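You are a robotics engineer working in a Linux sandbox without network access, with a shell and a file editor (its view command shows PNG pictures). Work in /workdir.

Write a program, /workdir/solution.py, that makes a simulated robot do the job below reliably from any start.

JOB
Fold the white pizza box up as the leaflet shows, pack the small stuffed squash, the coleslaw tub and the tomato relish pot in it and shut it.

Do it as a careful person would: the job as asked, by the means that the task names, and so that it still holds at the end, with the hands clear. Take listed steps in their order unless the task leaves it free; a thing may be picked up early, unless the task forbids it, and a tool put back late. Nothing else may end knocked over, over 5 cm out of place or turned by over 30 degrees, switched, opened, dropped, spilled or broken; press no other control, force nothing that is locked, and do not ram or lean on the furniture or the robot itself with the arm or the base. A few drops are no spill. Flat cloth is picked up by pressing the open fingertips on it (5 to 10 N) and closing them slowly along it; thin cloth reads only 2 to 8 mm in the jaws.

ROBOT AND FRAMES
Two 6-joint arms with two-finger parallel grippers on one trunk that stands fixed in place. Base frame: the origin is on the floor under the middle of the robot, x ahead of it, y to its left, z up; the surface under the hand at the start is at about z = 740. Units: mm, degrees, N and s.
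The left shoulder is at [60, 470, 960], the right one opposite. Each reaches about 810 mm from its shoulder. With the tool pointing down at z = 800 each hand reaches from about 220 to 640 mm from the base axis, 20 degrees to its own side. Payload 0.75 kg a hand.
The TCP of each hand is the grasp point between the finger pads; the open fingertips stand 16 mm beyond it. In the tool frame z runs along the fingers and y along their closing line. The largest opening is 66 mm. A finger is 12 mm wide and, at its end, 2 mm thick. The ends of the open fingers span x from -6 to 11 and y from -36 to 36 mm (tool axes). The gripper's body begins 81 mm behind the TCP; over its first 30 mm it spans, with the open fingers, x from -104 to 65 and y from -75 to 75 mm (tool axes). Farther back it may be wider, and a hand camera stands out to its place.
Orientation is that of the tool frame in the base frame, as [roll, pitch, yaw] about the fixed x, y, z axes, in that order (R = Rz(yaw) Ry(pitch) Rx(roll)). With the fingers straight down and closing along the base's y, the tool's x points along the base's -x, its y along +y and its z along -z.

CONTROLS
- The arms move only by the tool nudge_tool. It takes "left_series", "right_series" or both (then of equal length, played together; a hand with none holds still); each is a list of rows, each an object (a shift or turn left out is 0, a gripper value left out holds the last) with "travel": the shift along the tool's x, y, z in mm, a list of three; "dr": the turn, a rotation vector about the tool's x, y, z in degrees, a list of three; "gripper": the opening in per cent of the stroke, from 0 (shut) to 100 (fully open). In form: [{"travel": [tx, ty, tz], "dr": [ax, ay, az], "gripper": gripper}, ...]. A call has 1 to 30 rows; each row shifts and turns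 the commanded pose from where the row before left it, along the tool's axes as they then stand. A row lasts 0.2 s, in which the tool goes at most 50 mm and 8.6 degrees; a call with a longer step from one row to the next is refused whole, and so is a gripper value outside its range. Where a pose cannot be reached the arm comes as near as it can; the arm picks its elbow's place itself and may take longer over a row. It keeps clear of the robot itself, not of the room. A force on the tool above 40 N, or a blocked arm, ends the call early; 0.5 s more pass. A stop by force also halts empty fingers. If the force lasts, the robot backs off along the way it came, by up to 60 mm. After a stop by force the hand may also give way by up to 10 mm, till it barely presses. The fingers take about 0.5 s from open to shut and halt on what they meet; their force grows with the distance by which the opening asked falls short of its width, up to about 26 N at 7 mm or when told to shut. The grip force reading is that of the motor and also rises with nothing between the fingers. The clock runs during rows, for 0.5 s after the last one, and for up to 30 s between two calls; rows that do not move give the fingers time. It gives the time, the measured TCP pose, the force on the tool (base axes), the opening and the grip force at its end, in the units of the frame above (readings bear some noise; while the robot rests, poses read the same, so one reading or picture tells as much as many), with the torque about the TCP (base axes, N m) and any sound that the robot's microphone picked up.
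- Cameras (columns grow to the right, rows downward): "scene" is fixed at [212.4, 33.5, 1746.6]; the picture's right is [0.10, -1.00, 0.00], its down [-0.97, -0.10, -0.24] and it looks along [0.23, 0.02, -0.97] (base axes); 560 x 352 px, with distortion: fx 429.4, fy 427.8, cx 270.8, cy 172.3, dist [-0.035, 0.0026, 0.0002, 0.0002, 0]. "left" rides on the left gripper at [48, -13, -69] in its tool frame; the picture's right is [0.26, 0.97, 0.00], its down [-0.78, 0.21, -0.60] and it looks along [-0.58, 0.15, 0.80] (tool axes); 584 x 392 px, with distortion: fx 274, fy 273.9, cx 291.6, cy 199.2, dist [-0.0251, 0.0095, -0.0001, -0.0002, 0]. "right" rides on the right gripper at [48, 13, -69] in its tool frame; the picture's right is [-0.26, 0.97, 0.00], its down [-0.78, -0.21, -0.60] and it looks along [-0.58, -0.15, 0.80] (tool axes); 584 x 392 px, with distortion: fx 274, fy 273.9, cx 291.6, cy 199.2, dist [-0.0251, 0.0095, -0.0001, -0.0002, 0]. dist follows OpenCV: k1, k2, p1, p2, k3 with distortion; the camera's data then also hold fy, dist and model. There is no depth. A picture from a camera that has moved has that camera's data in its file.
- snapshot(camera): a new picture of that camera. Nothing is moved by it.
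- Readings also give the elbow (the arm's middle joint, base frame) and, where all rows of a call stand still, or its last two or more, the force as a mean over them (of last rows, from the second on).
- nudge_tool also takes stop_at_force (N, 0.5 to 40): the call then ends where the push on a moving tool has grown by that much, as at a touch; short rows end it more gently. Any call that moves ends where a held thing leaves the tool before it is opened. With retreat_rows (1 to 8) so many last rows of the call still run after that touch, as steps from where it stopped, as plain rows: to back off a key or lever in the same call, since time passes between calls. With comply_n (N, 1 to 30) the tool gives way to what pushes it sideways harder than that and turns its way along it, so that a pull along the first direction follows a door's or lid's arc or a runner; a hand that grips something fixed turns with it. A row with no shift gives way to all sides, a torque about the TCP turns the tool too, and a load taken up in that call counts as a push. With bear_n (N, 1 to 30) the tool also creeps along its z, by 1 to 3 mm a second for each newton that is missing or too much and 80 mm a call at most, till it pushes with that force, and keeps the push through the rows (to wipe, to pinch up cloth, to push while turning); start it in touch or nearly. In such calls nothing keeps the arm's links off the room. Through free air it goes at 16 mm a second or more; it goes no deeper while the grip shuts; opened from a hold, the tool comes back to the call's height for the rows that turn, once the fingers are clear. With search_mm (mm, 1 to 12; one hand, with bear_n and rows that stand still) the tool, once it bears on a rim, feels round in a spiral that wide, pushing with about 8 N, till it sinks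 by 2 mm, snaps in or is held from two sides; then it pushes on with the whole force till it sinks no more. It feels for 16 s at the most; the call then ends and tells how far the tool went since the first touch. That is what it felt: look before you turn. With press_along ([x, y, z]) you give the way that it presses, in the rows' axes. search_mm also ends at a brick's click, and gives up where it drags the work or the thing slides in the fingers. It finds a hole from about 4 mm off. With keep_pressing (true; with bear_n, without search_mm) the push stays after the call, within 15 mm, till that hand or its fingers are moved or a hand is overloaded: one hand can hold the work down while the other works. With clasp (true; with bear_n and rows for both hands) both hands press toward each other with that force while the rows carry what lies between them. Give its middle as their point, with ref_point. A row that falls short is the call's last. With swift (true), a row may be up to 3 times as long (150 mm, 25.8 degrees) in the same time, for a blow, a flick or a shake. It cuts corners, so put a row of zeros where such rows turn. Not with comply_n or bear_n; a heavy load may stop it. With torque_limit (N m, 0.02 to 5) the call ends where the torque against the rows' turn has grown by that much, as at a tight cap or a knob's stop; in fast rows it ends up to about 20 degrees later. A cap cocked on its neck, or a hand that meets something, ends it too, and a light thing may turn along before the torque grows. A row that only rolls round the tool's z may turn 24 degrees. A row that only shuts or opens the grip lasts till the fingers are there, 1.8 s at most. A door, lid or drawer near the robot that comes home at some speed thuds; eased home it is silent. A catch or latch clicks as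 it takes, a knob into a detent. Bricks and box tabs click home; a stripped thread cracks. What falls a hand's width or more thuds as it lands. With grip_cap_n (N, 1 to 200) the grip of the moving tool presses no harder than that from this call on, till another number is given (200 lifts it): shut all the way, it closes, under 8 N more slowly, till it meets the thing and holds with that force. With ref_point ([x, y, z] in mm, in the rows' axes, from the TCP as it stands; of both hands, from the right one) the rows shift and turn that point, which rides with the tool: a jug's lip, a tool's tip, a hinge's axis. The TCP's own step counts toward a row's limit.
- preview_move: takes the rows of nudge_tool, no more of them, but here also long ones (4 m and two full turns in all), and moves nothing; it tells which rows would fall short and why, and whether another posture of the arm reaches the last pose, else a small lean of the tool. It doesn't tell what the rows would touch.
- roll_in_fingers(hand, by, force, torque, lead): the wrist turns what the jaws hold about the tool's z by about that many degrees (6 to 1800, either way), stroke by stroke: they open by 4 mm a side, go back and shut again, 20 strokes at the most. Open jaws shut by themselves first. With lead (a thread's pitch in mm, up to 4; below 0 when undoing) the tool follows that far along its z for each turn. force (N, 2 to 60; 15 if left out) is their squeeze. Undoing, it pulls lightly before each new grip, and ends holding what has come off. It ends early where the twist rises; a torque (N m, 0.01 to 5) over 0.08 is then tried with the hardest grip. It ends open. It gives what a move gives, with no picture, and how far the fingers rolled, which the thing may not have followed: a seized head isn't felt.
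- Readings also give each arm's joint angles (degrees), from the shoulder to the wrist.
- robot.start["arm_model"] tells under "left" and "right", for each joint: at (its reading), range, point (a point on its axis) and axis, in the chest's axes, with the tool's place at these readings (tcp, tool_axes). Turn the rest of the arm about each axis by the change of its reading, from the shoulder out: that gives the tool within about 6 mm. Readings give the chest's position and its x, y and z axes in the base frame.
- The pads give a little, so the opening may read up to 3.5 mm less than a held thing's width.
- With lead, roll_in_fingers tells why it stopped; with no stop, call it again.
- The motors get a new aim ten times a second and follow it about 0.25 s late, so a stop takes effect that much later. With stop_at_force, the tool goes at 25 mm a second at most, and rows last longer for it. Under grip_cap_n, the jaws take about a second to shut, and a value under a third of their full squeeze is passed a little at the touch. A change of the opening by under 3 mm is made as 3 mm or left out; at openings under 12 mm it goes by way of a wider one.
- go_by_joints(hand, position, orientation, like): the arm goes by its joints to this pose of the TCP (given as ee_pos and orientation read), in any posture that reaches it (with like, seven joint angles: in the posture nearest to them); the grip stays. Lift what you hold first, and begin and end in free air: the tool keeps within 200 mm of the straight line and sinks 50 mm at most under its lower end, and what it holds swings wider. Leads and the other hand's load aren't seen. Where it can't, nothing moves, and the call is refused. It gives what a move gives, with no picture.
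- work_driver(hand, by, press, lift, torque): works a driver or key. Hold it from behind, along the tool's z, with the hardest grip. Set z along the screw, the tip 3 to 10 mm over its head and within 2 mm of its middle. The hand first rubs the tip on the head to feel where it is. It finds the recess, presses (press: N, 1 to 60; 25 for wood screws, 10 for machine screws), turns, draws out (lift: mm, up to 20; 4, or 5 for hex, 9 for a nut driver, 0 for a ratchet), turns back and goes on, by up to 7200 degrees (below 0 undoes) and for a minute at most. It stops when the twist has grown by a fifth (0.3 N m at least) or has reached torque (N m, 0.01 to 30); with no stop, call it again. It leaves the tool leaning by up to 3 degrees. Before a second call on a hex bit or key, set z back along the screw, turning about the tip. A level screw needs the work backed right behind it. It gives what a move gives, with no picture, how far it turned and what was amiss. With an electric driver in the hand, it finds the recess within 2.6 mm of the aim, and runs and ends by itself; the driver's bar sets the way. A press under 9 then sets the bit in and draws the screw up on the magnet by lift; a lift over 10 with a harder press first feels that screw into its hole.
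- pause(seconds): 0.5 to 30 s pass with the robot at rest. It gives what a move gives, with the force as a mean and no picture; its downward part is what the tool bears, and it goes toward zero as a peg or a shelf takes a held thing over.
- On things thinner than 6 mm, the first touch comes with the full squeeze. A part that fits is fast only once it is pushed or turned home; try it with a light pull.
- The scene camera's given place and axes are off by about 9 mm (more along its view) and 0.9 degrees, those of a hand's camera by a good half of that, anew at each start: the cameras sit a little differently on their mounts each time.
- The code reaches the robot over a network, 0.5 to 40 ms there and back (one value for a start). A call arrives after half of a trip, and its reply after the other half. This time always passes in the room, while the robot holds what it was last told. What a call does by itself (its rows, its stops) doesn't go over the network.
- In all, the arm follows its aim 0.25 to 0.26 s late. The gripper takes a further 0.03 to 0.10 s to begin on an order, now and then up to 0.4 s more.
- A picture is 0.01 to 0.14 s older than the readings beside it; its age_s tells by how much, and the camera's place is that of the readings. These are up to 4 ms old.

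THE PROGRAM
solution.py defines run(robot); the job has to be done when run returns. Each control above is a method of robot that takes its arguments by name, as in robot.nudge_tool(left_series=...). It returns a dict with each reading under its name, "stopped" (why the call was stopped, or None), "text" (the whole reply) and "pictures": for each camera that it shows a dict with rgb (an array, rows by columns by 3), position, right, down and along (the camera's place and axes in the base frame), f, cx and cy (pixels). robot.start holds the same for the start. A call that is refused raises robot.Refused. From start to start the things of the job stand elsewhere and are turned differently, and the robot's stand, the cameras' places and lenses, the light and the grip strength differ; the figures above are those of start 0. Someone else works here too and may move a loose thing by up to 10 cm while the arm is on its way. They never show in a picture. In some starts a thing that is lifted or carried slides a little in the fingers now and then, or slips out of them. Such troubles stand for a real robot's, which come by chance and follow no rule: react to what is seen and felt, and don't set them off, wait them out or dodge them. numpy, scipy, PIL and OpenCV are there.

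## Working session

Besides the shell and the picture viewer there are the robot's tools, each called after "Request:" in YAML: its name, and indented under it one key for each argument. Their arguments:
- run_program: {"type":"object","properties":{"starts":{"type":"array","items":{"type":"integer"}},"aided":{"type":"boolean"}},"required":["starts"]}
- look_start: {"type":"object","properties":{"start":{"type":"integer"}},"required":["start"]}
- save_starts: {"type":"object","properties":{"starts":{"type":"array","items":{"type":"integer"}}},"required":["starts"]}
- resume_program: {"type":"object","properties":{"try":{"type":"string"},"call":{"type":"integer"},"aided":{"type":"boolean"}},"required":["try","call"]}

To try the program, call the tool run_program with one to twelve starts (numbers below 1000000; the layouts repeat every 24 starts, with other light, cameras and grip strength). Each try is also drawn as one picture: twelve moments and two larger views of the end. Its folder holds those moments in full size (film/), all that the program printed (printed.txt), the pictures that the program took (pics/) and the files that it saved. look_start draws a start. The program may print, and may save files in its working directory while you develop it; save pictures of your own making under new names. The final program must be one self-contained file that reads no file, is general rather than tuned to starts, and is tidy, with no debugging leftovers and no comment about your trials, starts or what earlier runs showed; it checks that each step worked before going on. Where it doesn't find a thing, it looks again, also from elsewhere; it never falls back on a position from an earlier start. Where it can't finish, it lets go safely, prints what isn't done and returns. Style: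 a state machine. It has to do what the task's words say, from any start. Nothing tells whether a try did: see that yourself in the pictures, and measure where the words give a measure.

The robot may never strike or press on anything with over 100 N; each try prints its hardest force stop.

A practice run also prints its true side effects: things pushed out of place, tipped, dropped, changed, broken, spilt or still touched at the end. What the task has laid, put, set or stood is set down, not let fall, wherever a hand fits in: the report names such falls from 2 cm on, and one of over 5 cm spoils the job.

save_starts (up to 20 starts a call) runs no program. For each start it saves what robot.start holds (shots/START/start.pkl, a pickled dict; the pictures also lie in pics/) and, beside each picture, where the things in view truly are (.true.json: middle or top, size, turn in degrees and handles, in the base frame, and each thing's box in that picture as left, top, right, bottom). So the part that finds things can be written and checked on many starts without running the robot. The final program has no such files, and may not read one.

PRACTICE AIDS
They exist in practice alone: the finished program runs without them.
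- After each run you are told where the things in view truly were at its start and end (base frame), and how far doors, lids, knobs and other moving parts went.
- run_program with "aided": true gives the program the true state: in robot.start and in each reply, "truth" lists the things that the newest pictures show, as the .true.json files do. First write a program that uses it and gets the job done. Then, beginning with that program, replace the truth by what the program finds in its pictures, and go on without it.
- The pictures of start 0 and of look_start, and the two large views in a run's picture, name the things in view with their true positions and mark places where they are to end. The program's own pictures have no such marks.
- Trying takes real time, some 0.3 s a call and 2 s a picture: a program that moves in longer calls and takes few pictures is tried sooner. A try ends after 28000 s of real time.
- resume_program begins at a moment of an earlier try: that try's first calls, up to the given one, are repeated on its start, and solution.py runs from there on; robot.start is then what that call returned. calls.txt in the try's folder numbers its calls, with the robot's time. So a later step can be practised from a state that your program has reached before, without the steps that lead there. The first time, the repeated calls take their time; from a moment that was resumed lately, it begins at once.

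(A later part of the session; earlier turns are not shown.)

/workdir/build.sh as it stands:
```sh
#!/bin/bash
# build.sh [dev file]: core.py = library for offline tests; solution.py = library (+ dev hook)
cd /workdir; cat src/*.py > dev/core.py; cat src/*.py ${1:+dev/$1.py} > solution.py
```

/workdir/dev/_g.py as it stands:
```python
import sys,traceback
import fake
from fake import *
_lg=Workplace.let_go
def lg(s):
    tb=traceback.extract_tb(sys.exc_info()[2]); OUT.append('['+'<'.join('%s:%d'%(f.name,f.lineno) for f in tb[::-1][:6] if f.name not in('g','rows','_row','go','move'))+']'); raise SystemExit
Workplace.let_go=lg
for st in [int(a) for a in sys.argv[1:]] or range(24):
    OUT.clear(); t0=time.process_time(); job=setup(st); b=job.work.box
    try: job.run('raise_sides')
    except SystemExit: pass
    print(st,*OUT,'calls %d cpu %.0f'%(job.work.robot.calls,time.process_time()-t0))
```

```bash
cd /workdir; cat dev/hook.py; cat sum.py; cat seg.sh; (cd dev; cat all.sh; time bash all.sh 2>&1 | tail -30)
```

```text
# ---- dev hook
import pickle, sys, time, zlib, traceback
np.set_printoptions(precision=1,suppress=True,linewidth=250,formatter={'float':lambda v:'%.1f'%v})
_N={'right side':1,'left side':2,'right front ear':3,'left front ear':4,'right back ear':5,'left back ear':6,'front wall':7,'wall top':8,'inner wall':9,'back wall':10,'lid':11,'right lid wing':12,'left lid wing':13,'lid flap':14}
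_S='B ns fs nfe ffe nbe fbe fw wt iw bw l nw fwg fl'.split()
class D: at={}; calls=0; truth=None; ang=np.zeros(15); shown=np.zeros(15); t=0; box=None; tilt=0; pics=0; z=0; things={}; states=[]; shots=[]; work=None; stop=None; limit=1500
def log(*a):
    with open('out.txt','a') as f: f.write(' '.join(str(x) for x in a)+'\n')
_print=print
def print(*a): log('PRINT',*a)
def _truth(r):
    for t in r.get('truth') or []:
        n=t['name']
        if n=='white pizza box': D.box=Box(vec(*t['centre'][:2],740),wrap(t['yaw']-180)); D.tilt=t['tilt']; D.z=t['centre'][2]
        elif n[16:] in _N and n.startswith('white'): D.ang[_N[n[16:]]]=t['now']
        elif 'centre' in t: D.things[n]=t
def _tr():
    o=[]
    for i in range(15):
        if abs(D.ang[i]-D.shown[i])>=1.5: o.append('%s=%.0f'%(_S[i],D.ang[i])); D.shown[i]=D.ang[i]
    for n,t in D.things.items():
        p=vec(*t['centre'],t.get('tilt',0))
        if n in D.at and norm(p-D.at[n])>2: o.append('%s %.0f,%.0f,%.0f t%.0f'%(n.split()[-1],*p)+(' B%s'%D.box.local(p[:3])[:2] if D.box else '')); D.at[n]=p
        D.at.setdefault(n,p)
    if D.box is not None: o.append('box %.0f,%.0f %.0f'%(*D.box.centre[:2],D.box.yaw)+(' z%.0f t%.0f'%(D.z,D.tilt) if D.tilt or D.z>742 else ''))
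    return ' '.join(o)
def _who():
    f=sys._getframe(2); o=[]
    while f and len(o)<2:
        if f.f_code.co_name not in('go','move','bear','glide','_go','<genexpr>','<listcomp>','_see'): o.append('%s:%d'%(f.f_code.co_name,f.f_lineno) if not o else f.f_code.co_name)
        f=f.f_back
    return '<'.join(o)
_take0=Body._take
def _take(s,r):
    D.calls+=1; D.t=r['time_s']; _take0(s,r); _truth(r); D.last=r
    if r['stopped']: log('  STOP',r['stopped'][:110])
    for l in r['text'].splitlines():
        if l.startswith('heard') or 'out of reach' in l: log('  ',l[:160])
Body._take=_take
_go0=Body.go
def _go(s,paths,*a,**k):
    ok=_go0(s,paths,*a,**k); o=[]
    for h,w in paths.items():
        b=s.box; tb=D.box or b
        o+=[h.name[0],'e',(h.pose()[0]-h.pose(h.aim.joints)[0])@b.axes,'tip',tb.local(h.tip(w[-1].finger)),'F',h.force@b.axes,'op %.1f/%.0f'%(h.opening,D.last[h.name+'_gripper_force'])]
    for h in paths: open('joints.txt','a').write(' '.join(['%d %d %d %d'%(D.calls,h.side,ok,bool(k.get('free')))]+['%.3f'%v for v in (*h.aim.joints,*inverse(h.side,*h.aim.sent),*h.joints,*h.aim.play,*h.aim.sag,*h.force)]+[_who()])+'\n')
    log('   %d %s'%(D.calls,_who()),*o,_tr()); return ok
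Body.go=_go
def _picture(s,c):
    r=s.robot.snapshot(camera=c); D.calls+=1; D.pics+=1; _truth(r); D.pic=r['pictures'][c]; D.cam=c; return D.pic
Body.picture=_picture
_fit0=Workplace.fit
def _fit(s,view,doubts):
    t0=time.process_time(); f=_fit0(s,view,doubts)
    D.shots.append(dict(n=D.pics,call=D.calls,cam=D.cam,lens={k:v for k,v in D.pic.items() if k!='rgb'},eye=view.eye,axes=view.axes,pivot=view.pivot,box=tuple(s.box),doubts=doubts,truth=D.box and tuple(D.box._replace(angles=D.ang.copy())))); pickle.dump(D.shots,open('shots.pkl','wb'))
    if not f: log('  LOOK %d %s FAILED'%(D.pics,D.cam),_tr()); return f
    b=f.box; o=[]
    for i in range(1,15):
        if s.box.doubts[i]>3 or abs(b.angles[i]-D.ang[i])>4: o.append('%s %.0f(%.0f)~%.1f'%(_S[i],b.angles[i],D.ang[i],b.doubts[i]))
    log('  LOOK %d %s %.0f %.2f blur %.1f'%(D.pics,D.cam,f.score,f.share,f.blur),'moved',s.box.local(b.centre)[:2],'%.1f'%(b.yaw-s.box.yaw),*(['err',D.box.local(b.centre)[:2],'%.1f'%(b.yaw-D.box.yaw)] if D.box else []),'rise %.1f'%(f.view.pivot-view.pivot)[2],rotvec(f.view.axes@view.axes.T)[:2],*o,'%.1fs'%(time.process_time()-t0))
    return f
Workplace.fit=_fit
_note0=Workplace.note
def _note(s,view,item):
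    r=_note0(s,view,item); t=[t for n,t in D.things.items() if item.food.name in n]
    D.spots.append(dict(n=D.pics,cam=D.cam,lens={k:v for k,v in D.pic.items() if k!='rgb'},eye=view.eye,axes=view.axes,pivot=view.pivot,food=item.food.name,foot=item.foot,heading=item.heading,truth=t)); pickle.dump(D.spots,open('spots.pkl','wb'))
    log('  SPOT %d %s %s %.2f'%(D.pics,D.cam,item.food.name,item.score),item.foot,'%.0f'%item.heading,'level',r and r.foot[2],*(['err',item.foot[:2]-t[0]['centre'][:2],'%.0f'%((item.heading-t[0]['yaw'])%180-90)] if t else [])); return r
Workplace.note=_note; D.spots=[]
_cal0=Hand.calibrate
def _cal(s,si,box,known):
    log('  CAL',s.name,[('%.0f %.2f %.1f'%(f.score,f.share,f.blur)) for _,f in si],s.camera[0]); b=_cal0(s,si,box,known)
    log('  offsets',s.offsets,s.shift,'res',[np.round(b.at(*f.box.local(f.view.pivot))-s.pose(j)[0],1).tolist() for j,f in si],'err',D.box and D.box.local(b.centre),D.box and b.yaw-D.box.yaw); return b
Hand.calibrate=_cal
_choose0=Workplace.choose
def _choose(s,tasks,later=()):
    t0=time.process_time(); st=_choose0(s,tasks,later)
    if not st: log(' NOSTEP',type(tasks[0][0]).__name__); return st
    log(' STEP',type(st).__name__,{k:(_S[v.panel] if k=='crease' else v) for k,v in vars(st).items() if k in('crease','finger','corner','middle','x','pick','place','wing')},'margin %.0f'%st.margin(s,Places.of(s.box))[0],'at',s.box.centre[:2],'%.0f'%s.box.yaw,'cpu %.1f'%(time.process_time()-t0)); return st
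Workplace.choose=_choose
for _c in (Drag,Slide):
    def _wrap(f):
        def g(s,work,path): log(' CARRY',type(s).__name__,s.way.point,work.box.centre[:2],'%.0f'%work.box.yaw,'->',path[-1].centre[:2],'%.0f'%path[-1].yaw); return f(s,work,path)
        return g
    _c.carry=_wrap(_c.carry)
def _state(name,f):
    def g(s):
        log('== %s call %d t %.0f cpu %.0f'%(name,D.calls,D.t,time.process_time()),'angles',' '.join('%s=%.0f'%(_S[i],a) for i,a in enumerate(s.work.box.angles) if a>3))
        w=s.work; r,room=w.robot,w.room; w.robot=w.room=None
        if room is not None and not getattr(D,'room',0): D.room=1; pickle.dump(vars(room),open('room.pkl','wb'))
        D.states.append((D.calls,name,_plain(s),D.ang.copy())); w.robot,w.room=r,room; pickle.dump(D.states,open('states.pkl','wb'))
        if name==D.stop or D.calls>D.limit: return 'done'
        return f(s)
    return g
def _plain(o):
    if isinstance(o,(Job,Workplace,Hand)): return ('obj',type(o).__name__,{k:_plain(v) for k,v in vars(o).items() if k!='hands'})
    if isinstance(o,tuple) and hasattr(o,'_fields'): return ('nt',type(o).__name__,[_plain(v) for v in o])
    if isinstance(o,dict): return ('dict','',[(_plain(k),_plain(v)) for k,v in o.items()])
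    return copy.deepcopy(o)
def _unplain(o):
    if isinstance(o,tuple) and len(o)==3 and isinstance(o[0],str):
        if o[0]=='dict': return {_unplain(k):_unplain(v) for k,v in o[2]}
        c=globals()[o[1]]
        if o[0]=='nt': return c(*map(_unplain,o[2]))
        x=c.__new__(c); vars(x).update({k:_unplain(v) for k,v in o[2].items()}); return x
    if isinstance(o,dict): return {k:_unplain(v) for k,v in o.items()}
    return o
for _n,_f in list(vars(Job).items()):
    if callable(_f) and _f.__code__.co_argcount==1 and not _n.startswith('_') and _n not in ('locked',): setattr(Job,_n,_state(_n,_f))
RESUME=None
def run(robot):
    _truth(robot.start)
    try:
        if RESUME:
            import base64
            (D.calls,name,st,D.ang),room=min(pickle.loads(zlib.decompress(base64.b64decode(RESUME))),key=lambda r:norm(_unplain(r[0][2]).work.right.reading[0]-robot.start['right_ee_pos'])); old=_unplain(st); job=Job(robot); w=old.work
            w.robot=robot; w.hands={-1:w.left,1:w.right}; w.room=Room.__new__(Room); vars(w.room).update(room)
            for k,v in vars(job.work).items(): vars(w).setdefault(k,v)
            vars(job).update(vars(old)); job.run(name)
        else: Job(robot).run()
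    except Exception: log(traceback.format_exc())
    log('END call %d t %.0f cpu %.0f'%(D.calls,D.t,time.process_time()),' '.join('%s=%.0f'%(_S[i],a) for i,a in enumerate(D.ang) if a>3))
# sum.py RUN [starts]: one short line for each state visit
import sys,glob,re
for d in sorted(glob.glob('runs/%s_start*'%sys.argv[1]),key=lambda d:int(d.split('start')[1])):
    if sys.argv[2:] and d.split('start')[1] not in sys.argv[2:]: continue
    o=[]; last=None; cur=None
    for l in open(d+'/out.txt'):
        if l.startswith('=='):
            n,c=l.split()[1],l.split()[3]
            o.append((' %s'%n.upper().split('_')[-1] if n!=last else '')+'|'+c); last=n
        elif l.startswith(' STEP'):
            m=re.search(r"STEP (\w+) (.*) margin (\S+)",l); c=re.search(r"'crease': '(\w+)'",l); cur=c and c[1]
            if m[1]=='Clasp' or m[1]=='Press': cur='l'
            o.append((c and c[1] or m[1][:3])+('!'+m[3] if int(m[3])<25 else ''))
        elif l.startswith(' CARRY'): m=re.search(r'CARRY (\w).*-> \[(\S+?)\.\d (\S+?)\.\d\] (\S+)',l); o.append('>%s%s,%s,%s'%m.groups())
        elif l.startswith('  LOOK'):
            if 'FAILED' in l: o.append('?')
            else:
                m=re.search(r'err \[(\S+) (\S+)\] (\S+)',l)
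                if m and 'scene' not in l and (max(abs(float(m[1])),abs(float(m[2])))>9 or abs(float(m[3]))>3): o.append('ERR(%s,%s,%s)'%m.groups())
                for n,a,t in re.findall(r'(\w+) (-?\d+)\((-?\d+)\)~',l):
                    if n==cur or abs(int(a)-int(t))>9: o.append(('%s=%s'%(n,t) if n!=cur else t) +('' if abs(int(a)-int(t))<5 else '[est %s]'%a)) if not o[-1].endswith(']') or n==cur else 0
        elif l.startswith('  SPOT'):
            m=re.search(r'SPOT \d+ (\w).*? (\w\w)\w*( \w+)? (-?\d\.\d\d).*?(err \[(\S+) (\S+)\].*)?$',l.strip()); o.append('%s:%s%s'%(m[2],m[4][1:],'(%.0f,%.0f)'%(float(m[6]),float(m[7])) if m[5] else ''))
        elif l.startswith('  STOP'): o.append('S'+(re.search(r'at (\d+) N',l)[1] if ' N ' in l else 'h'))
        elif l.startswith('PRINT'): o.append('"'+l.split(':')[-1].strip()[:40]+'"')
        elif l.startswith('   heard'): o.append('<'+l[10:].strip()[:24]+'>')
        elif l.startswith(('END','Trace')): o.append('\n  '+l.strip())
    print(d.split('start')[1],' '.join(o).replace(' |','|'))
#!/bin/bash
# seg.sh RUN_startK from_call to_call
awk -v a=$2 -v b=$3 '/^== /{n=$4} /^   [0-9]+ /{n=$1} n>=a && n<=b' runs/$1/out.txt | sed 's/<carry_out//; s/carry_out/co/g' | cut -c1-${4:-230}
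cd /workdir; ./build.sh; cd dev; export OMP_NUM_THREADS=1 OPENBLAS_NUM_THREADS=1
python3 _g.py 0 1 2 3 4 5 6 7 8 9 10 11 > /tmp/a.txt 2>&1 & python3 _g.py 12 13 14 15 16 17 18 19 20 21 22 23 > /tmp/b.txt 2>&1; wait; cat /tmp/a.txt /tmp/b.txt | sed 's/FRONT FRONT/FRONT/'
0 SIDES >389,-216,-5 >433,-214,-25 EARS >388,-200,-5 ROLL FRONT FRONT >362,-115,25 Lock!10 EARS FLAPS >447,-48,-25 LID PACK Pack!17 reL38/0 sqL27/0 ": the coleslaw tub is out of reach" [pack:2342<run:2264] calls 348 cpu 16
1 SIDES >407,-233,11 >446,-257,-29 EARS ROLL >430,-281,-9 FRONT FRONT EARS FLAPS >467,-73,-29 >539,-73,-19 LID >443,-73,11 PACK >395,-33,1 reL27/0 coL14/0 sqFL38/-18 sqL21/0 LID >431,-133,-59 LID HANDS calls 411 cpu 11
2 SIDES >428,-305,-24 EARS >395,-112,-14 ROLL >395,-132,26 FRONT FRONT EARS FLAPS >379,3,-14 LID PACK reL21/0 coL14/0 sqL0/0 LID >403,-117,-54 LID HANDS calls 388 cpu 5
3 SIDES >453,-229,-31 EARS >394,-257,-11 ROLL FRONT FRONT EARS FLAPS >476,-68,-31 >524,-88,-31 LID >404,-88,-11 PACK >356,12,-1 reL14/0 coL0/0 sqL0/0 LID >392,-108,-51 LID HANDS calls 401 cpu 14
4 SIDES >419,-86,-17 >418,-90,-17 >412,-68,-17 EARS >428,-81,3 >368,-241,33 ROLL FRONT FRONT >364,-134,23 EARS FLAPS >446,-47,-27 >458,13,-7 LID >410,-87,-7 PACK reR38/0 >362,-7,13 coL0/0 sqL0/0 LID >386,-147,-67 LID HANDS calls 426 cpu 9
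5 SIDES >492,-429,42 EARS >355,-183,22 >379,-163,12 ROLL FRONT FRONT EARS FLAPS >370,-294,42 LID >346,-134,2 PACK >322,-34,-8 reL14/0 coL14/0 sqL0/9 LID >370,-154,-68 LID HANDS calls 400 cpu 10
6 SIDES EARS >446,-211,-27 ROLL >422,-211,23 FRONT FRONT EARS FLAPS >487,-158,-47 LID >403,-98,-7 PACK reR14/0 coR27/0 sqL27/0 LID >403,-138,-57 LID HANDS calls 389 cpu 6
7 SIDES >356,-144,-1 >412,-164,-21 EARS >343,-189,-1 ROLL FRONT FRONT >331,-144,19 EARS FLAPS >446,-39,-21 >434,41,-1 LID >398,-59,-11 PACK >350,1,-11 reL14/0 coL14/0 sqL0/0 LID >362,-119,-61 LID HANDS calls 412 cpu 10
8 SIDES >363,-171,30 Stro2!23 Stro2!23 >447,-398,30 Stro1!25 >353,-230,0 EARS >399,-150,0 >375,-130,-10 ROLL >351,-190,10 FRONT FRONT EARS FLAPS >387,-342,30 LID >327,-142,0 PACK >315,-22,-90 reL0/0 coL14/0 sqL0/0 LID >351,-142,-60 LID HANDS calls 416 cpu 10
9 SIDES >412,-199,-14 >372,-201,-4 EARS >428,-219,-24 ROLL >368,-259,6 FRONT FRONT EARS FLAPS >471,-131,-34 >339,-411,26 LID >363,-131,6 PACK reR14/0 coR21/0 sqL27/0 LID >363,-171,-64 LID HANDS calls 406 cpu 6
10 SIDES >339,-166,15 >343,-171,15 >432,-133,-5 EARS >352,-274,15 ROLL FRONT FRONT >392,-208,5 EARS FLAPS >433,-66,-25 >445,-46,-5 LID PACK reR27/0 >373,-46,-5 coL14/0 sqL21/0 LID >349,-146,-65 LID HANDS calls 415 cpu 7
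11 SIDES >431,-195,-24 EARS ROLL >357,-204,6 FRONT FRONT EARS FLAPS >497,-76,-24 LID >413,-76,-14 PACK >377,-16,-14 reL21/0 coL14/0 sqFL38/-9 sqL21/0 LID >401,-116,-54 LID HANDS calls 400 cpu 9
12 SIDES >454,-224,-30 EARS >408,-252,0 ROLL FRONT FRONT EARS FLAPS >432,-365,20 LID >432,-85,10 PACK reR38/0 >408,-25,0 coL14/0 sqL21/0 LID >432,-125,-60 LID HANDS calls 395 cpu 8
13 SIDES >459,-188,23 Stro1!24 >475,-206,23 Stro1!25 >466,-225,23 >426,-202,13 Stro2!16 >419,-183,13 Stro2!24 >412,-165,13 Stro2!20 EARS >446,-68,13 >458,-268,23 >434,-228,23 Orbi!22 ROLL FRONT >436,-153,33 FRONT EARS FLAPS >449,-70,13 >449,-70,3 LID >425,-90,13 PACK >353,10,23 reL14/0 coL0/0 sqL0/0 LID >413,-110,-57 LID HANDS calls 447 cpu 9
14 SIDES >425,-198,-21 EARS >355,-223,-1 ROLL FRONT FRONT EARS FLAPS >486,-116,-31 LID >378,-116,-1 PACK >330,-56,-11 reL21/0 coL14/0 sqL21/0 LID >378,-156,-61 LID HANDS calls 394 cpu 9
15 SIDES >463,-187,20 >459,-184,20 >478,-202,-20 >506,-214,-30 EARS >440,-231,-10 Orbi!24 ROLL FRONT >475,-176,40 FRONT EARS FLAPS >471,-108,0 >531,-88,-20 LID >447,-68,10 PACK >387,32,10 reL14/0 coL0/0 sqL0/0 LID >447,-128,-60 LID HANDS calls 422 cpu 12
16 SIDES >356,-213,7 >426,-114,-23 EARS >321,-161,7 ROLL FRONT FRONT EARS FLAPS >450,-53,-33 >462,-13,-13 LID >390,-53,-13 PACK >366,-53,-33 >342,-13,-93 reL0/0 coL14/0 sqL0/0 LID >354,-73,-43 LID HANDS calls 412 cpu 12
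17 SIDES >402,-127,13 Stro1!24 >410,-165,13 Stro1!21 Stro1!24 >382,-203,13 >380,-207,13 EARS >414,-90,13 >378,-170,33 >354,-130,23 ROLL FRONT FRONT >360,-104,33 EARS FLAPS >416,-52,3 LID >392,-112,13 PACK >356,8,-7 reL14/0 coL0/0 sqL0/0 LID >392,-132,-67 LID HANDS calls 427 cpu 8
18 SIDES >479,-278,-41 EARS ROLL >410,-300,-1 FRONT FRONT EARS FLAPS >420,-393,19 LID >396,-153,-11 PACK reR14/0 coR27/0 sqFL21/-18 sqR27/0 LID >396,-173,-61 LID HANDS calls 396 cpu 6
19 SIDES >359,-194,-6 EARS >367,-211,4 >427,-211,-26 ROLL >403,-271,-6 FRONT FRONT EARS FLAPS >383,-423,24 LID >371,-123,4 PACK reR21/0 coR27/0 sqL27/0 LID >371,-163,-66 LID HANDS calls 400 cpu 6
20 SIDES >425,-204,-11 >458,-259,-31 EARS ROLL >471,-187,39 FRONT FRONT EARS FLAPS >469,-104,-1 LID PACK >409,16,-1 reL21/0 coL14/0 sqL21/0 LID >433,-124,-61 LID HANDS calls 394 cpu 10
21 SIDES >404,-55,6 Stro1!19 Stro1!13 >400,-54,6 Stro1!22 >428,-214,16 >384,-193,26 Stro2!23 Stro2!23 >395,-199,26 Stro2!19 Stro2!19 EARS >407,-65,16 >395,-205,26 ROLL FRONT FRONT >389,-178,26 EARS FLAPS >427,-30,-24 LID >451,-70,6 PACK >379,-10,-4 reL21/0 coL14/0 sqL0/0 LID >379,-150,-64 LID HANDS calls 430 cpu 9
22 SIDES Stro2!17 >316,-252,-2 Stro2!17 >321,-252,-2 Stro2!17 Stro2!21 >391,-231,-2 Stro1!8 Stro1!12 Stro1!16 Stro1!19 EARS >383,-252,-2 Orbi!24 >359,-272,8 >311,-272,8 Orbi!21 >299,-252,8 Orbi!22 >371,-252,-12 Orbi!17 ROLL FRONT FRONT >356,-226,-2 EARS FLAPS >318,-424,18 >342,-404,18 LID >306,-164,8 PACK reR0/0 coR14/0 >330,-144,8 sqL27/0 LID >330,-204,-72 Clas!19 LID HANDS calls 441 cpu 7
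23 SIDES >420,-187,8 >483,-170,-42 EARS >466,-216,-42 ROLL >430,-176,18 FRONT FRONT >423,-170,18 Lock!17 EARS FLAPS >464,-85,-32 LID >428,-65,8 PACK >428,-5,8 reL27/0 coL14/0 sqL21/0 LID >440,-125,-62 LID HANDS calls 412 cpu 10
real	1m55.196s
user	3m35.211s
sys	0m4.061s
```

```bash
cd /workdir; grep -n "== raise_lid" runs/092_start27/out.txt | head -3; ./seg.sh 092_start27 690 730 260; for k in 1 18 11 28 29 8 37 9; do echo START $k; awk '/== raise_lid/{f=1} /== pack/{f=0} f' runs/092_start$k/out.txt | grep -E "touch|lean_over" | sed 's/<carry_out//' | cut -c1-210; done | head -120
```

```text
759:== raise_lid call 681 t 1190 cpu 61 angles ns=88 fs=90 nfe=88 ffe=89 nbe=96 fbe=96 fw=92 wt=81 iw=93 nw=53 fwg=44 fl=102
798:== raise_lid call 724 t 1287 cpu 69 angles ns=89 fs=90 nfe=88 ffe=89 nbe=96 fbe=95 fw=91 wt=83 iw=94 bw=39 nw=38 fwg=42 fl=103
802:== raise_lid call 725 t 1292 cpu 70 angles ns=89 fs=90 nfe=88 ffe=89 nbe=96 fbe=95 fw=91 wt=83 iw=94 bw=39 nw=38 fwg=42 fl=103
   691 travel:429<calibrate l e [-1.4 -0.9 1.1] tip [-170.3 -25.8 141.1] F [3.7 -2.9 -1.0] op 66.0/0 box 455,-65 -24
   693 travel:429<calibrate l e [1.3 -0.6 1.5] tip [-122.1 6.7 101.5] F [-2.4 2.5 0.0] op 66.0/0 box 455,-65 -24
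  CAL left ['96 0.91 0.8', '102 0.85 0.8', '89 0.75 0.9', '110 0.79 0.8', '131 0.91 0.8', '99 0.80 1.0'] [44.2 -12.5 -71.5]
  offsets [0.4 0.3 -1.1 -0.5 0.2 0.4] [-1.6 0.5 -5.3] res [[-0.4, 0.2, -1.3], [-1.6, -1.5, -2.9], [-0.3, -0.3, 2.4], [-1.0, -0.1, 1.2], [1.4, 0.3, 0.4], [2.7, 1.3, -0.1]] err [1.1 -0.0 0.0] -0.0037279485434034143
   695 travel:429<approach l e [1.3 0.9 -0.0] tip [-17.6 5.8 92.8] F [-5.7 1.7 1.1] op 66.0/0 box 455,-65 -24
  LOOK 140 left 99 0.92 blur 1.0 moved [0.6 0.1] -0.1 err [1.7 0.1] -0.1 rise 0.6 [-0.0 -0.0] 0.1s
   697 co:1781<step l e [-1.2 0.8 1.3] tip [-20.0 6.9 14.1] F [-6.1 2.8 2.7] op 0.0/26 box 455,-66 -24
   698 touch:1316 l e [5.2 5.8 6.3] tip [-15.4 14.2 9.1] F [4.6 0.5 32.7] op 0.0/26 box 456,-69 -24
   699 travel:429<approach r e [0.8 4.1 -3.5] tip [90.9 -203.4 92.8] F [-2.6 -2.7 0.7] op 66.0/0 box 456,-69 -24
  LOOK 141 right 77 0.85 blur 1.2 moved [2.0 -3.5] -0.0 err [1.1 -0.1] -0.1 rise -0.1 [0.1 -0.2] 0.1s
   701 home_in:407<lift r e [1.7 3.1 -0.9] tip [92.5 -207.8 9.6] F [0.8 -0.4 1.4] op 54.2/0 box 456,-69 -24
   702 home_in:411<lift r e [-0.9 -0.7 -2.9] tip [91.5 -211.7 7.5] F [2.7 2.8 -2.0] op 51.1/0 box 456,-69 -24
   703 home_in:411<lift r e [1.1 0.1 0.8] tip [93.5 -210.9 11.2] F [-0.1 0.7 -2.8] op 51.1/0 box 456,-69 -24
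   704 lift:1798 r e [5.4 2.0 4.1] tip [97.6 -210.9 14.5] F [6.8 5.4 1.0] op 1.9/33 fwg=90 box 457,-69 -23
   705 lift:1801 r e [4.3 -11.9 1.5] tip [100.2 -148.2 116.7] F [-1.7 -7.8 -3.9] op 2.2/17 wt=88 iw=91 l=5 fwg=87 box 456,-70 -24 z747 t4
   707 lift:1805 r e [1.8 -1.3 3.0] tip [98.7 -187.3 77.8] F [4.9 5.7 -0.6] op 2.2/18 fwg=88 box 455,-70 -24 z745 t2
   708 lift:1806 r e [-0.5 -1.3 3.3] tip [88.9 -189.1 77.9] F [-1.2 -3.0 1.5] op 49.9/0 l=-1 fwg=50 box 456,-70 -23 z744 t2
   709 withdraw:1301<lift r e [-4.1 -5.4 0.9] tip [84.7 -216.8 162.1] F [3.7 3.7 0.4] op 66.0/0 bw=16 box 456,-70 -23 z743 t1
  LOOK 142 right 92 0.88 blur 1.7 moved [1.0 0.5] 1.1 err [1.7 1.2] -0.0 rise -2.0 [0.2 -0.2] wt 83(89)~1.8 bw 18(16)~1.0 fwg 51(50)~1.1 0.5s
   711 travel:429<lean_over r e [15.5 1.0 -3.7] tip [19.1 -343.7 59.8] F [-1.5 0.4 1.5] op 66.0/0 box 457,-69 -23
   712 home_in:407<lean_over r e [9.7 3.4 -0.4] tip [12.4 -308.3 53.8] F [0.2 0.6 1.2] op 66.0/0 box 457,-69 -23
   713 home_in:411<lean_over r e [-2.8 -0.7 -0.3] tip [-2.1 -313.4 53.9] F [0.6 0.2 -4.2] op 66.0/0 box 457,-69 -23
   714 home_in:411<lean_over r e [1.7 -1.0 1.5] tip [2.7 -314.0 55.7] F [-1.2 -0.6 -3.0] op 66.0/0 box 457,-69 -23
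   715 lean_over:1816 r e [1.2 3.1 4.7] tip [2.2 -256.6 44.7] F [-1.0 -1.0 2.0] op 66.0/0 box 457,-69 -23
   716 lean_over:1817 r e [0.9 -11.9 6.9] tip [-0.7 -85.7 169.7] F [0.1 -0.8 -2.7] op 66.0/0 wt=90 iw=89 bw=82 l=10 box 458,-69 -22 z745 t2
   717 lean_over:1818 r e [0.2 -7.2 0.5] tip [-1.8 -82.5 163.0] F [-0.0 -0.8 4.4] op 46.5/1 bw=86 fl=112 box 459,-69 -22
   718 lean_over:1819 l e [1.1 -3.0 -5.9] tip [-23.9 173.1 131.9] F [1.7 -0.1 -2.9] op 0.0/25 fl=114 box 459,-70 -21
   719 lean_over:1821 r e [16.3 -0.6 19.7] tip [4.3 -119.2 123.0] F [-1.9 -6.2 -0.4] op 51.1/0 bw=73 l=3 fl=104 box 528,44 -27
   721 lean_over:1823 r e [-6.9 -2.5 -0.9] tip [-4.7 -346.2 169.0] F [3.1 1.7 -2.3] op 66.0/0 l=-0 box 530,44 -27
   722 park:435 r e [1.1 -13.6 8.1] tip [90.5 -624.9 257.9] F [-0.3 0.9 -2.4] op 66.0/0 bw=39 box 530,44 -27
   723 co:1789<step l e [2.3 -3.7 1.4] tip [-51.9 35.1 139.2] F [1.2 -0.5 -1.3] op 66.0/0 box 530,44 -27
  LOOK 143 left 104 0.83 blur 1.2 moved [24.0 134.1] -3.5 err [2.2 1.6] 0.5 rise 2.3 [-0.3 -0.4] wt 83(91)~1.5 iw 94(89)~1.4 bw 39(39)~1.2 l 0(-0)~1.6 nw 38(53)~6.0 fwg 42(50)~4.0 1.2s
== raise_lid call 724 t 1287 cpu 69 angles ns=89 fs=90 nfe=88 ffe=89 nbe=96 fbe=95 fw=91 wt=83 iw=94 bw=39 nw=38 fwg=42 fl=103
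 NOSTEP RaiseLid
PRINT raise lid: there is no room to work at the box
   725 let_go:446<run l e [1.5 1.5 -4.6] tip [-63.7 54.4 229.7] F [0.1 -0.5 -2.6] op 66.0/0 box 530,44 -27
== raise_lid call 725 t 1292 cpu 70 angles ns=89 fs=90 nfe=88 ffe=89 nbe=96 fbe=95 fw=91 wt=83 iw=94 bw=39 nw=38 fwg=42 fl=103
 NOSTEP RaiseLid
PRINT raise lid: there is no room to work at the box
== raise_lid call 725 t 1292 cpu 72 angles ns=89 fs=90 nfe=88 ffe=89 nbe=96 fbe=95 fw=91 wt=83 iw=94 bw=39 nw=38 fwg=42 fl=103
 NOSTEP RaiseLid
PRINT raise lid: there is no room to work at the box
== raise_lid call 725 t 1292 cpu 73 angles ns=89 fs=90 nfe=88 ffe=89 nbe=96 fbe=95 fw=91 wt=83 iw=94 bw=39 nw=38 fwg=42 fl=103
 NOSTEP RaiseLid
PRINT raise lid: there is no room to work at the box
== raise_lid call 725 t 1292 cpu 75 angles ns=89 fs=90 nfe=88 ffe=89 nbe=96 fbe=95 fw=91 wt=83 iw=94 bw=39 nw=38 fwg=42 fl=103
 NOSTEP RaiseLid
PRINT raise lid: there is no room to work at the box
== raise_lid call 725 t 1292 cpu 76 angles ns=89 fs=90 nfe=88 ffe=89 nbe=96 fbe=95 fw=91 wt=83 iw=94 bw=39 nw=38 fwg=42 fl=103
 NOSTEP RaiseLid
PRINT raise lid: there is no room to work at the box
== raise_lid call 725 t 1292 cpu 78 angles ns=89 fs=90 nfe=88 ffe=89 nbe=96 fbe=95 fw=91 wt=83 iw=94 bw=39 nw=38 fwg=42 fl=103
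 NOSTEP RaiseLid
PRINT raise lid: there is no room to work at the box
== raise_lid call 725 t 1292 cpu 79 angles ns=89 fs=90 nfe=88 ffe=89 nbe=96 fbe=95 fw=91 wt=83 iw=94 bw=39 nw=38 fwg=42 fl=103
 NOSTEP RaiseLid
PRINT raise lid: there is no room to work at the box
== raise_lid call 725 t 1292 cpu 80 angles ns=89 fs=90 nfe=88 ffe=89 nbe=96 fbe=95 fw=91 wt=83 iw=94 bw=39 nw=38 fwg=42 fl=103
 NOSTEP RaiseLid
PRINT raise lid: there is no room to work at the box
PRINT Not done: the job got no further than 'raise lid'.
END call 725 t 1292 cpu 82 ns=89 fs=90 nfe=90 ffe=90 nbe=96 fbe=96 fw=89 wt=91 iw=89 bw=39 nw=53 fwg=50 fl=103
START 1
   605 touch:1316 l e [1.7 4.4 -0.1] tip [-17.4 7.4 2.6] F [1.0 -1.7 20.9] op 0.0/25 box 403,-72 -7
   618 travel:429<lean_over r e [3.5 0.1 2.6] tip [3.0 -341.1 86.2] F [-1.9 0.4 1.8] op 66.0/0 box 403,-73 -7
   619 home_in:407<lean_over r e [2.4 1.5 0.2] tip [1.6 -306.1 74.7] F [1.4 0.1 1.1] op 66.0/0 box 403,-73 -7
   620 home_in:411<lean_over r e [1.3 -0.6 0.1] tip [-0.0 -308.1 74.7] F [0.3 -0.2 1.0] op 66.0/0 box 403,-73 -7
   621 lean_over:1816 r e [1.8 -0.8 1.0] tip [0.8 -255.3 61.4] F [1.2 0.3 1.6] op 66.0/0 box 403,-73 -7
   622 lean_over:1817 r e [0.4 -1.8 -2.8] tip [0.7 -76.8 160.0] F [0.3 -1.0 -3.3] op 66.0/0 bw=89 l=9 box 403,-73 -7
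   623 lean_over:1818 r e [1.0 -1.6 -0.6] tip [1.2 -76.9 161.6] F [0.7 0.2 9.7] op 47.3/5 bw=86 l=13 fl=122 box 403,-73 -7
   624 lean_over:1819 l e [-1.9 -3.4 -0.4] tip [-29.6 171.2 137.4] F [4.1 -2.1 -1.4] op 0.0/26 fl=126 box 403,-73 -7
   625 lean_over:1821 r e [1.1 -1.7 1.4] tip [2.1 8.8 106.3] F [-4.0 -5.2 5.5] op 50.4/2 fs=88 l=59 nw=28 fwg=28 fl=109 box 403,-72 -7
   627 lean_over:1823 r e [1.1 0.0 2.1] tip [1.0 -222.3 172.1] F [3.0 0.8 -3.0] op 66.0/0 bw=48 l=33 nw=36 fwg=40 fl=104 box 404,-61 -7
START 18
   452 touch:1316 l e [4.2 3.4 7.1] tip [-17.4 12.4 10.0] F [3.0 -1.2 31.1] op 0.0/21 wt=89 iw=90 box 398,-152 -13
   464 travel:429<lean_over r e [5.0 -2.0 -0.9] tip [0.8 -342.1 68.2] F [-1.0 1.2 1.8] op 65.9/0 box 399,-152 -12 z744 t1
   465 home_in:407<lean_over r e [2.3 0.3 -0.5] tip [-2.0 -306.4 59.5] F [1.4 -0.9 0.9] op 65.9/0 box 399,-152 -12 z743 t1
   466 lean_over:1816 r e [1.4 0.0 1.1] tip [-2.1 -254.8 46.8] F [1.1 -1.4 0.9] op 65.9/0 box 399,-151 -12 z743 t1
   467 lean_over:1817 r e [-3.5 -2.6 3.9] tip [-4.4 -72.9 166.6] F [-0.4 -1.2 -2.6] op 65.9/0 bw=87 l=10 box 399,-151 -12 z744 t2
   468 lean_over:1818 r e [-1.0 -1.6 0.4] tip [-4.1 -73.9 162.4] F [1.5 0.9 9.0] op 47.6/4 l=11 fl=114 box 400,-150 -11
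   469 lean_over:1819 l e [1.0 1.8 -2.8] tip [-23.9 178.6 135.0] F [4.1 -3.1 -1.2] op 0.0/21 fl=119 box 400,-149 -11
   470 lean_over:1821 r e [5.7 -0.5 8.4] tip [-3.1 10.5 112.6] F [-5.0 -6.8 5.3] op 50.3/1 l=57 nw=32 fwg=32 fl=103 squash 596,108,768 t0 B[134.7 287.0] pot 431,1,765 t0 B[-6.8 150.5] box 409,-148 -11
   472 lean_over:1823 r e [-3.6 -1.1 -1.9] tip [-13.8 -213.1 168.1] F [-1.0 0.1 -1.7] op 65.9/0 bw=48 l=32 nw=42 fwg=42 tub 495,43,769 t0 B[46.6 204.1] board 533,68,745 t0 B[78.5 236.5] box 407,-147 -12
START 11
   492 touch:1316 l e [1.5 0.8 -0.9] tip [-21.0 12.4 1.9] F [2.3 -2.5 16.5] op 0.0/24 box 420,-90 -7
   503 travel:429<lean_over r e [3.1 0.6 4.9] tip [5.4 -332.4 85.0] F [-1.9 0.4 1.8] op 65.9/0 box 420,-90 -7
   504 home_in:407<lean_over r e [0.6 0.8 1.9] tip [2.0 -299.0 72.9] F [0.6 -0.5 1.2] op 65.9/0 l=-1 box 420,-90 -7
   505 lean_over:1816 r e [-0.0 2.0 -0.8] tip [0.5 -244.7 55.9] F [0.6 -0.4 1.1] op 65.9/0 box 420,-90 -7
   506 lean_over:1817 r e [3.7 -2.5 -1.5] tip [1.5 -68.4 161.3] F [0.5 -0.9 -2.5] op 65.9/0 bw=89 l=9 box 420,-90 -7
   507 lean_over:1818 r e [1.6 -1.6 0.1] tip [-0.7 -68.8 162.3] F [1.2 2.2 10.2] op 47.2/4 bw=87 l=12 fl=122 box 420,-89 -7
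   508 lean_over:1819 l e [0.8 -0.0 2.0] tip [-35.4 182.6 139.8] F [4.2 -3.8 -1.1] op 0.0/25 fl=125 box 420,-90 -7
   509 lean_over:1821 r e [4.9 -0.0 7.0] tip [-2.1 15.4 111.3] F [-2.9 -5.1 4.8] op 50.4/0 l=56 nw=33 fwg=32 fl=104 box 424,-85 -7
   511 lean_over:1823 r e [0.9 0.6 0.1] tip [1.1 -220.7 170.3] F [3.2 -0.1 -2.0] op 65.5/0 bw=48 l=31 nw=41 fwg=36 box 422,-70 -7
START 28
   499 touch:1316 l e [-0.1 0.6 0.2] tip [-20.9 7.2 3.0] F [-0.0 -1.0 21.6] op 0.0/26 box 448,-63 -9
   511 travel:429<lean_over r e [2.8 0.0 -0.6] tip [5.7 -337.1 83.4] F [-1.7 -0.2 1.0] op 65.9/0 box 447,-64 -10
   512 home_in:407<lean_over r e [0.3 2.3 0.7] tip [2.7 -301.7 75.5] F [0.7 0.8 1.5] op 65.9/0 box 447,-64 -10
   513 lean_over:1816 r e [-0.8 0.1 0.2] tip [0.8 -250.8 60.8] F [-1.6 -1.0 1.2] op 65.9/0 box 447,-64 -10
   514 lean_over:1817 r e [1.7 -4.0 2.3] tip [2.4 -76.2 165.1] F [0.3 -1.1 -2.4] op 65.9/0 bw=88 l=9 box 447,-63 -10
   515 lean_over:1818 r e [0.7 -2.6 -0.6] tip [1.2 -75.5 161.6] F [1.5 0.3 8.8] op 47.2/4 l=10 fl=122 box 447,-63 -10
   516 lean_over:1819 l e [1.3 -0.1 -0.3] tip [-30.2 176.2 137.6] F [5.7 -2.5 -1.8] op 0.0/26 fl=125 box 447,-63 -10
   517 lean_over:1821 r e [4.5 1.1 11.6] tip [0.9 5.7 115.6] F [-5.1 -7.5 6.9] op 50.7/0 ns=89 l=53 nw=38 fwg=38 fl=109 box 452,-54 -11
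   519 lean_over:1823 r e [1.1 -0.1 0.3] tip [1.4 -228.6 170.3] F [3.3 1.8 -1.6] op 65.9/0 l=29 nw=42 fwg=41 fl=104 box 452,-43 -10
START 29
   495 touch:1316 l e [1.5 -0.1 2.6] tip [-14.2 1.9 5.5] F [1.1 -2.2 23.9] op 0.0/24 box 332,-139 1
   508 travel:429<lean_over r e [0.7 -0.5 1.0] tip [-1.6 -346.0 79.7] F [-2.2 1.8 2.2] op 65.9/0 box 331,-140 1
   509 home_in:407<lean_over r e [-0.7 2.2 -0.7] tip [-2.6 -309.6 68.9] F [0.7 0.2 -0.6] op 65.9/0 l=-1 box 331,-140 1
   510 lean_over:1816 r e [0.8 -0.6 0.5] tip [-0.3 -259.7 55.8] F [0.7 -0.6 0.8] op 65.9/0 box 331,-140 1
   511 lean_over:1817 r e [-0.6 -3.0 1.4] tip [0.8 -80.6 164.2] F [0.4 -1.2 -2.8] op 65.9/0 bw=88 l=9 box 331,-140 1
   512 lean_over:1818 r e [-0.6 -1.2 -1.7] tip [0.5 -79.4 160.2] F [0.4 0.6 10.5] op 47.7/6 l=11 fl=125 box 331,-140 1
   513 lean_over:1819 l e [1.6 -1.0 2.1] tip [-23.9 170.7 139.9] F [2.7 -4.7 -0.2] op 0.0/24 fl=127 box 331,-140 1
   514 lean_over:1821 r e [1.2 1.3 3.7] tip [1.5 6.2 108.2] F [-2.4 -2.4 6.3] op 50.4/1 l=58 nw=29 fwg=29 fl=106 box 333,-136 0
   516 lean_over:1823 r e [0.1 -1.0 0.2] tip [2.2 -233.0 170.3] F [0.3 0.3 -1.8] op 65.9/0 l=33 nw=40 fwg=42 fl=104 box 332,-121 0
START 8
   858 touch:1316 l e [-1.9 2.3 1.0] tip [-21.5 9.3 3.7] F [-4.1 6.4 23.9] op 0.0/25 box 379,-120 2
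   871 travel:429<lean_over r e [2.1 2.7 2.1] tip [-1.4 -337.6 85.0] F [-3.4 1.5 2.1] op 66.0/0 box 379,-121 2
   872 home_in:407<lean_over r e [1.2 3.8 0.5] tip [-2.5 -302.9 74.4] F [2.1 -1.6 -1.7] op 66.0/0 box 379,-121 2
   873 home_in:411<lean_over r e [0.0 -0.5 -0.5] tip [-3.8 -307.2 73.4] F [0.7 0.2 0.7] op 66.0/0 box 379,-121 2
   874 lean_over:1816 r e [0.1 -2.0 2.1] tip [-3.2 -255.8 61.7] F [1.3 -0.0 1.2] op 66.0/0 box 379,-121 2
   875 lean_over:1817 r e [2.7 -3.2 -3.5] tip [0.4 -77.3 159.2] F [0.1 -1.0 -2.6] op 66.0/0 bw=88 l=9 box 379,-121 2
   876 lean_over:1818 r e [1.7 -2.0 -1.4] tip [-0.6 -76.2 160.8] F [-0.1 0.9 10.4] op 47.3/4 bw=86 l=12 fl=123 box 379,-121 2
   877 lean_over:1819 l e [-1.9 -0.5 -3.4] tip [-32.7 175.1 134.3] F [3.0 -4.2 -1.4] op 0.0/26 fl=126 box 379,-121 2
   878 lean_over:1821 r e [4.4 -2.2 4.2] tip [1.2 8.1 109.0] F [-4.9 -3.8 8.1] op 51.0/3 bw=92 l=56 nw=32 fwg=32 fl=114 box 380,-119 1
   880 lean_over:1823 r e [-1.6 -0.7 0.6] tip [-3.3 -222.9 170.6] F [0.1 0.9 -2.9] op 66.0/0 bw=48 l=31 nw=41 fwg=41 fl=104 box 377,-108 2
START 37
   493 touch:1316 l e [1.5 -0.8 1.1] tip [-19.1 4.6 4.0] F [4.6 -11.0 18.3] op 0.0/20 box 355,-130 1
   506 travel:429<lean_over r e [0.7 0.6 -1.3] tip [-1.0 -342.5 79.0] F [-2.1 1.5 1.1] op 65.5/0 box 354,-129 1
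   507 home_in:407<lean_over r e [-0.3 2.4 -3.5] tip [-2.4 -307.1 67.8] F [2.4 -0.4 -1.1] op 65.5/0 l=-0 box 354,-129 1
   508 home_in:411<lean_over r e [1.7 -0.9 2.8] tip [-0.2 -311.2 73.9] F [2.7 -1.8 -2.3] op 65.5/0 box 354,-129 1
   509 lean_over:1816 r e [2.3 -0.5 4.9] tip [1.0 -257.7 61.7] F [0.7 -0.3 1.2] op 65.5/0 box 354,-129 1
   510 lean_over:1817 r e [-2.2 -2.4 5.8] tip [-2.2 -77.7 168.7] F [-0.4 0.0 -2.7] op 65.5/0 bw=88 l=9 box 354,-129 1
   511 lean_over:1818 r e [-1.8 -0.7 0.0] tip [-2.4 -76.9 162.4] F [0.3 0.5 8.1] op 46.8/4 fl=115 box 354,-129 1
   512 lean_over:1819 l e [0.9 -1.2 4.8] tip [-27.6 171.8 142.7] F [2.8 -3.9 -1.9] op 0.0/20 fl=120 box 354,-129 1
   513 lean_over:1821 r e [5.3 0.9 9.9] tip [0.9 1.8 114.1] F [-4.5 -4.6 5.7] op 50.4/3 l=54 nw=37 fwg=37 fl=116 box 358,-119 -1
   515 lean_over:1823 r e [-2.1 -1.0 -1.5] tip [0.8 -232.8 168.6] F [-0.2 -0.2 -2.1] op 65.8/0 bw=48 l=29 fwg=40 fl=104 box 357,-109 -1
START 9
   510 touch:1316 l e [-0.0 0.8 0.7] tip [-20.5 9.9 3.6] F [-1.0 2.3 26.8] op 0.0/22 box 326,-148 -3
   522 travel:429<lean_over r e [2.3 3.1 -2.1] tip [-1.4 -336.0 79.0] F [-2.0 1.3 2.1] op 65.9/0 box 326,-149 -3
   523 home_in:407<lean_over r e [1.6 0.8 -0.9] tip [-1.8 -304.8 71.1] F [1.1 -0.7 1.0] op 65.9/0 box 326,-149 -3
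   524 lean_over:1816 r e [1.8 0.0 1.2] tip [-1.2 -252.4 58.9] F [1.1 -0.7 1.2] op 65.9/0 box 326,-149 -3
   525 lean_over:1817 r e [1.5 -3.4 2.8] tip [0.2 -75.4 165.6] F [0.2 -0.4 -2.2] op 65.9/0 bw=88 l=9 box 326,-149 -3
   526 lean_over:1818 r e [-1.1 -0.7 -1.6] tip [-2.9 -73.2 160.6] F [1.4 1.2 9.9] op 47.2/4 l=12 fl=119 box 326,-149 -3
   527 lean_over:1819 l e [-0.5 0.4 -1.2] tip [-30.2 177.6 136.6] F [1.9 -4.4 -1.4] op 0.0/23 fl=122 box 326,-149 -3
   528 lean_over:1821 r e [5.4 -0.5 6.0] tip [0.5 8.9 110.4] F [-3.3 -3.9 5.4] op 50.2/2 l=56 nw=32 fwg=32 fl=110 box 330,-144 -4
   530 lean_over:1823 r e [-3.2 2.3 0.6] tip [-8.2 -238.6 170.6] F [-0.8 -0.1 -3.0] op 65.9/0 l=31 nw=40 fwg=40 fl=104 box 330,-116 -3
```

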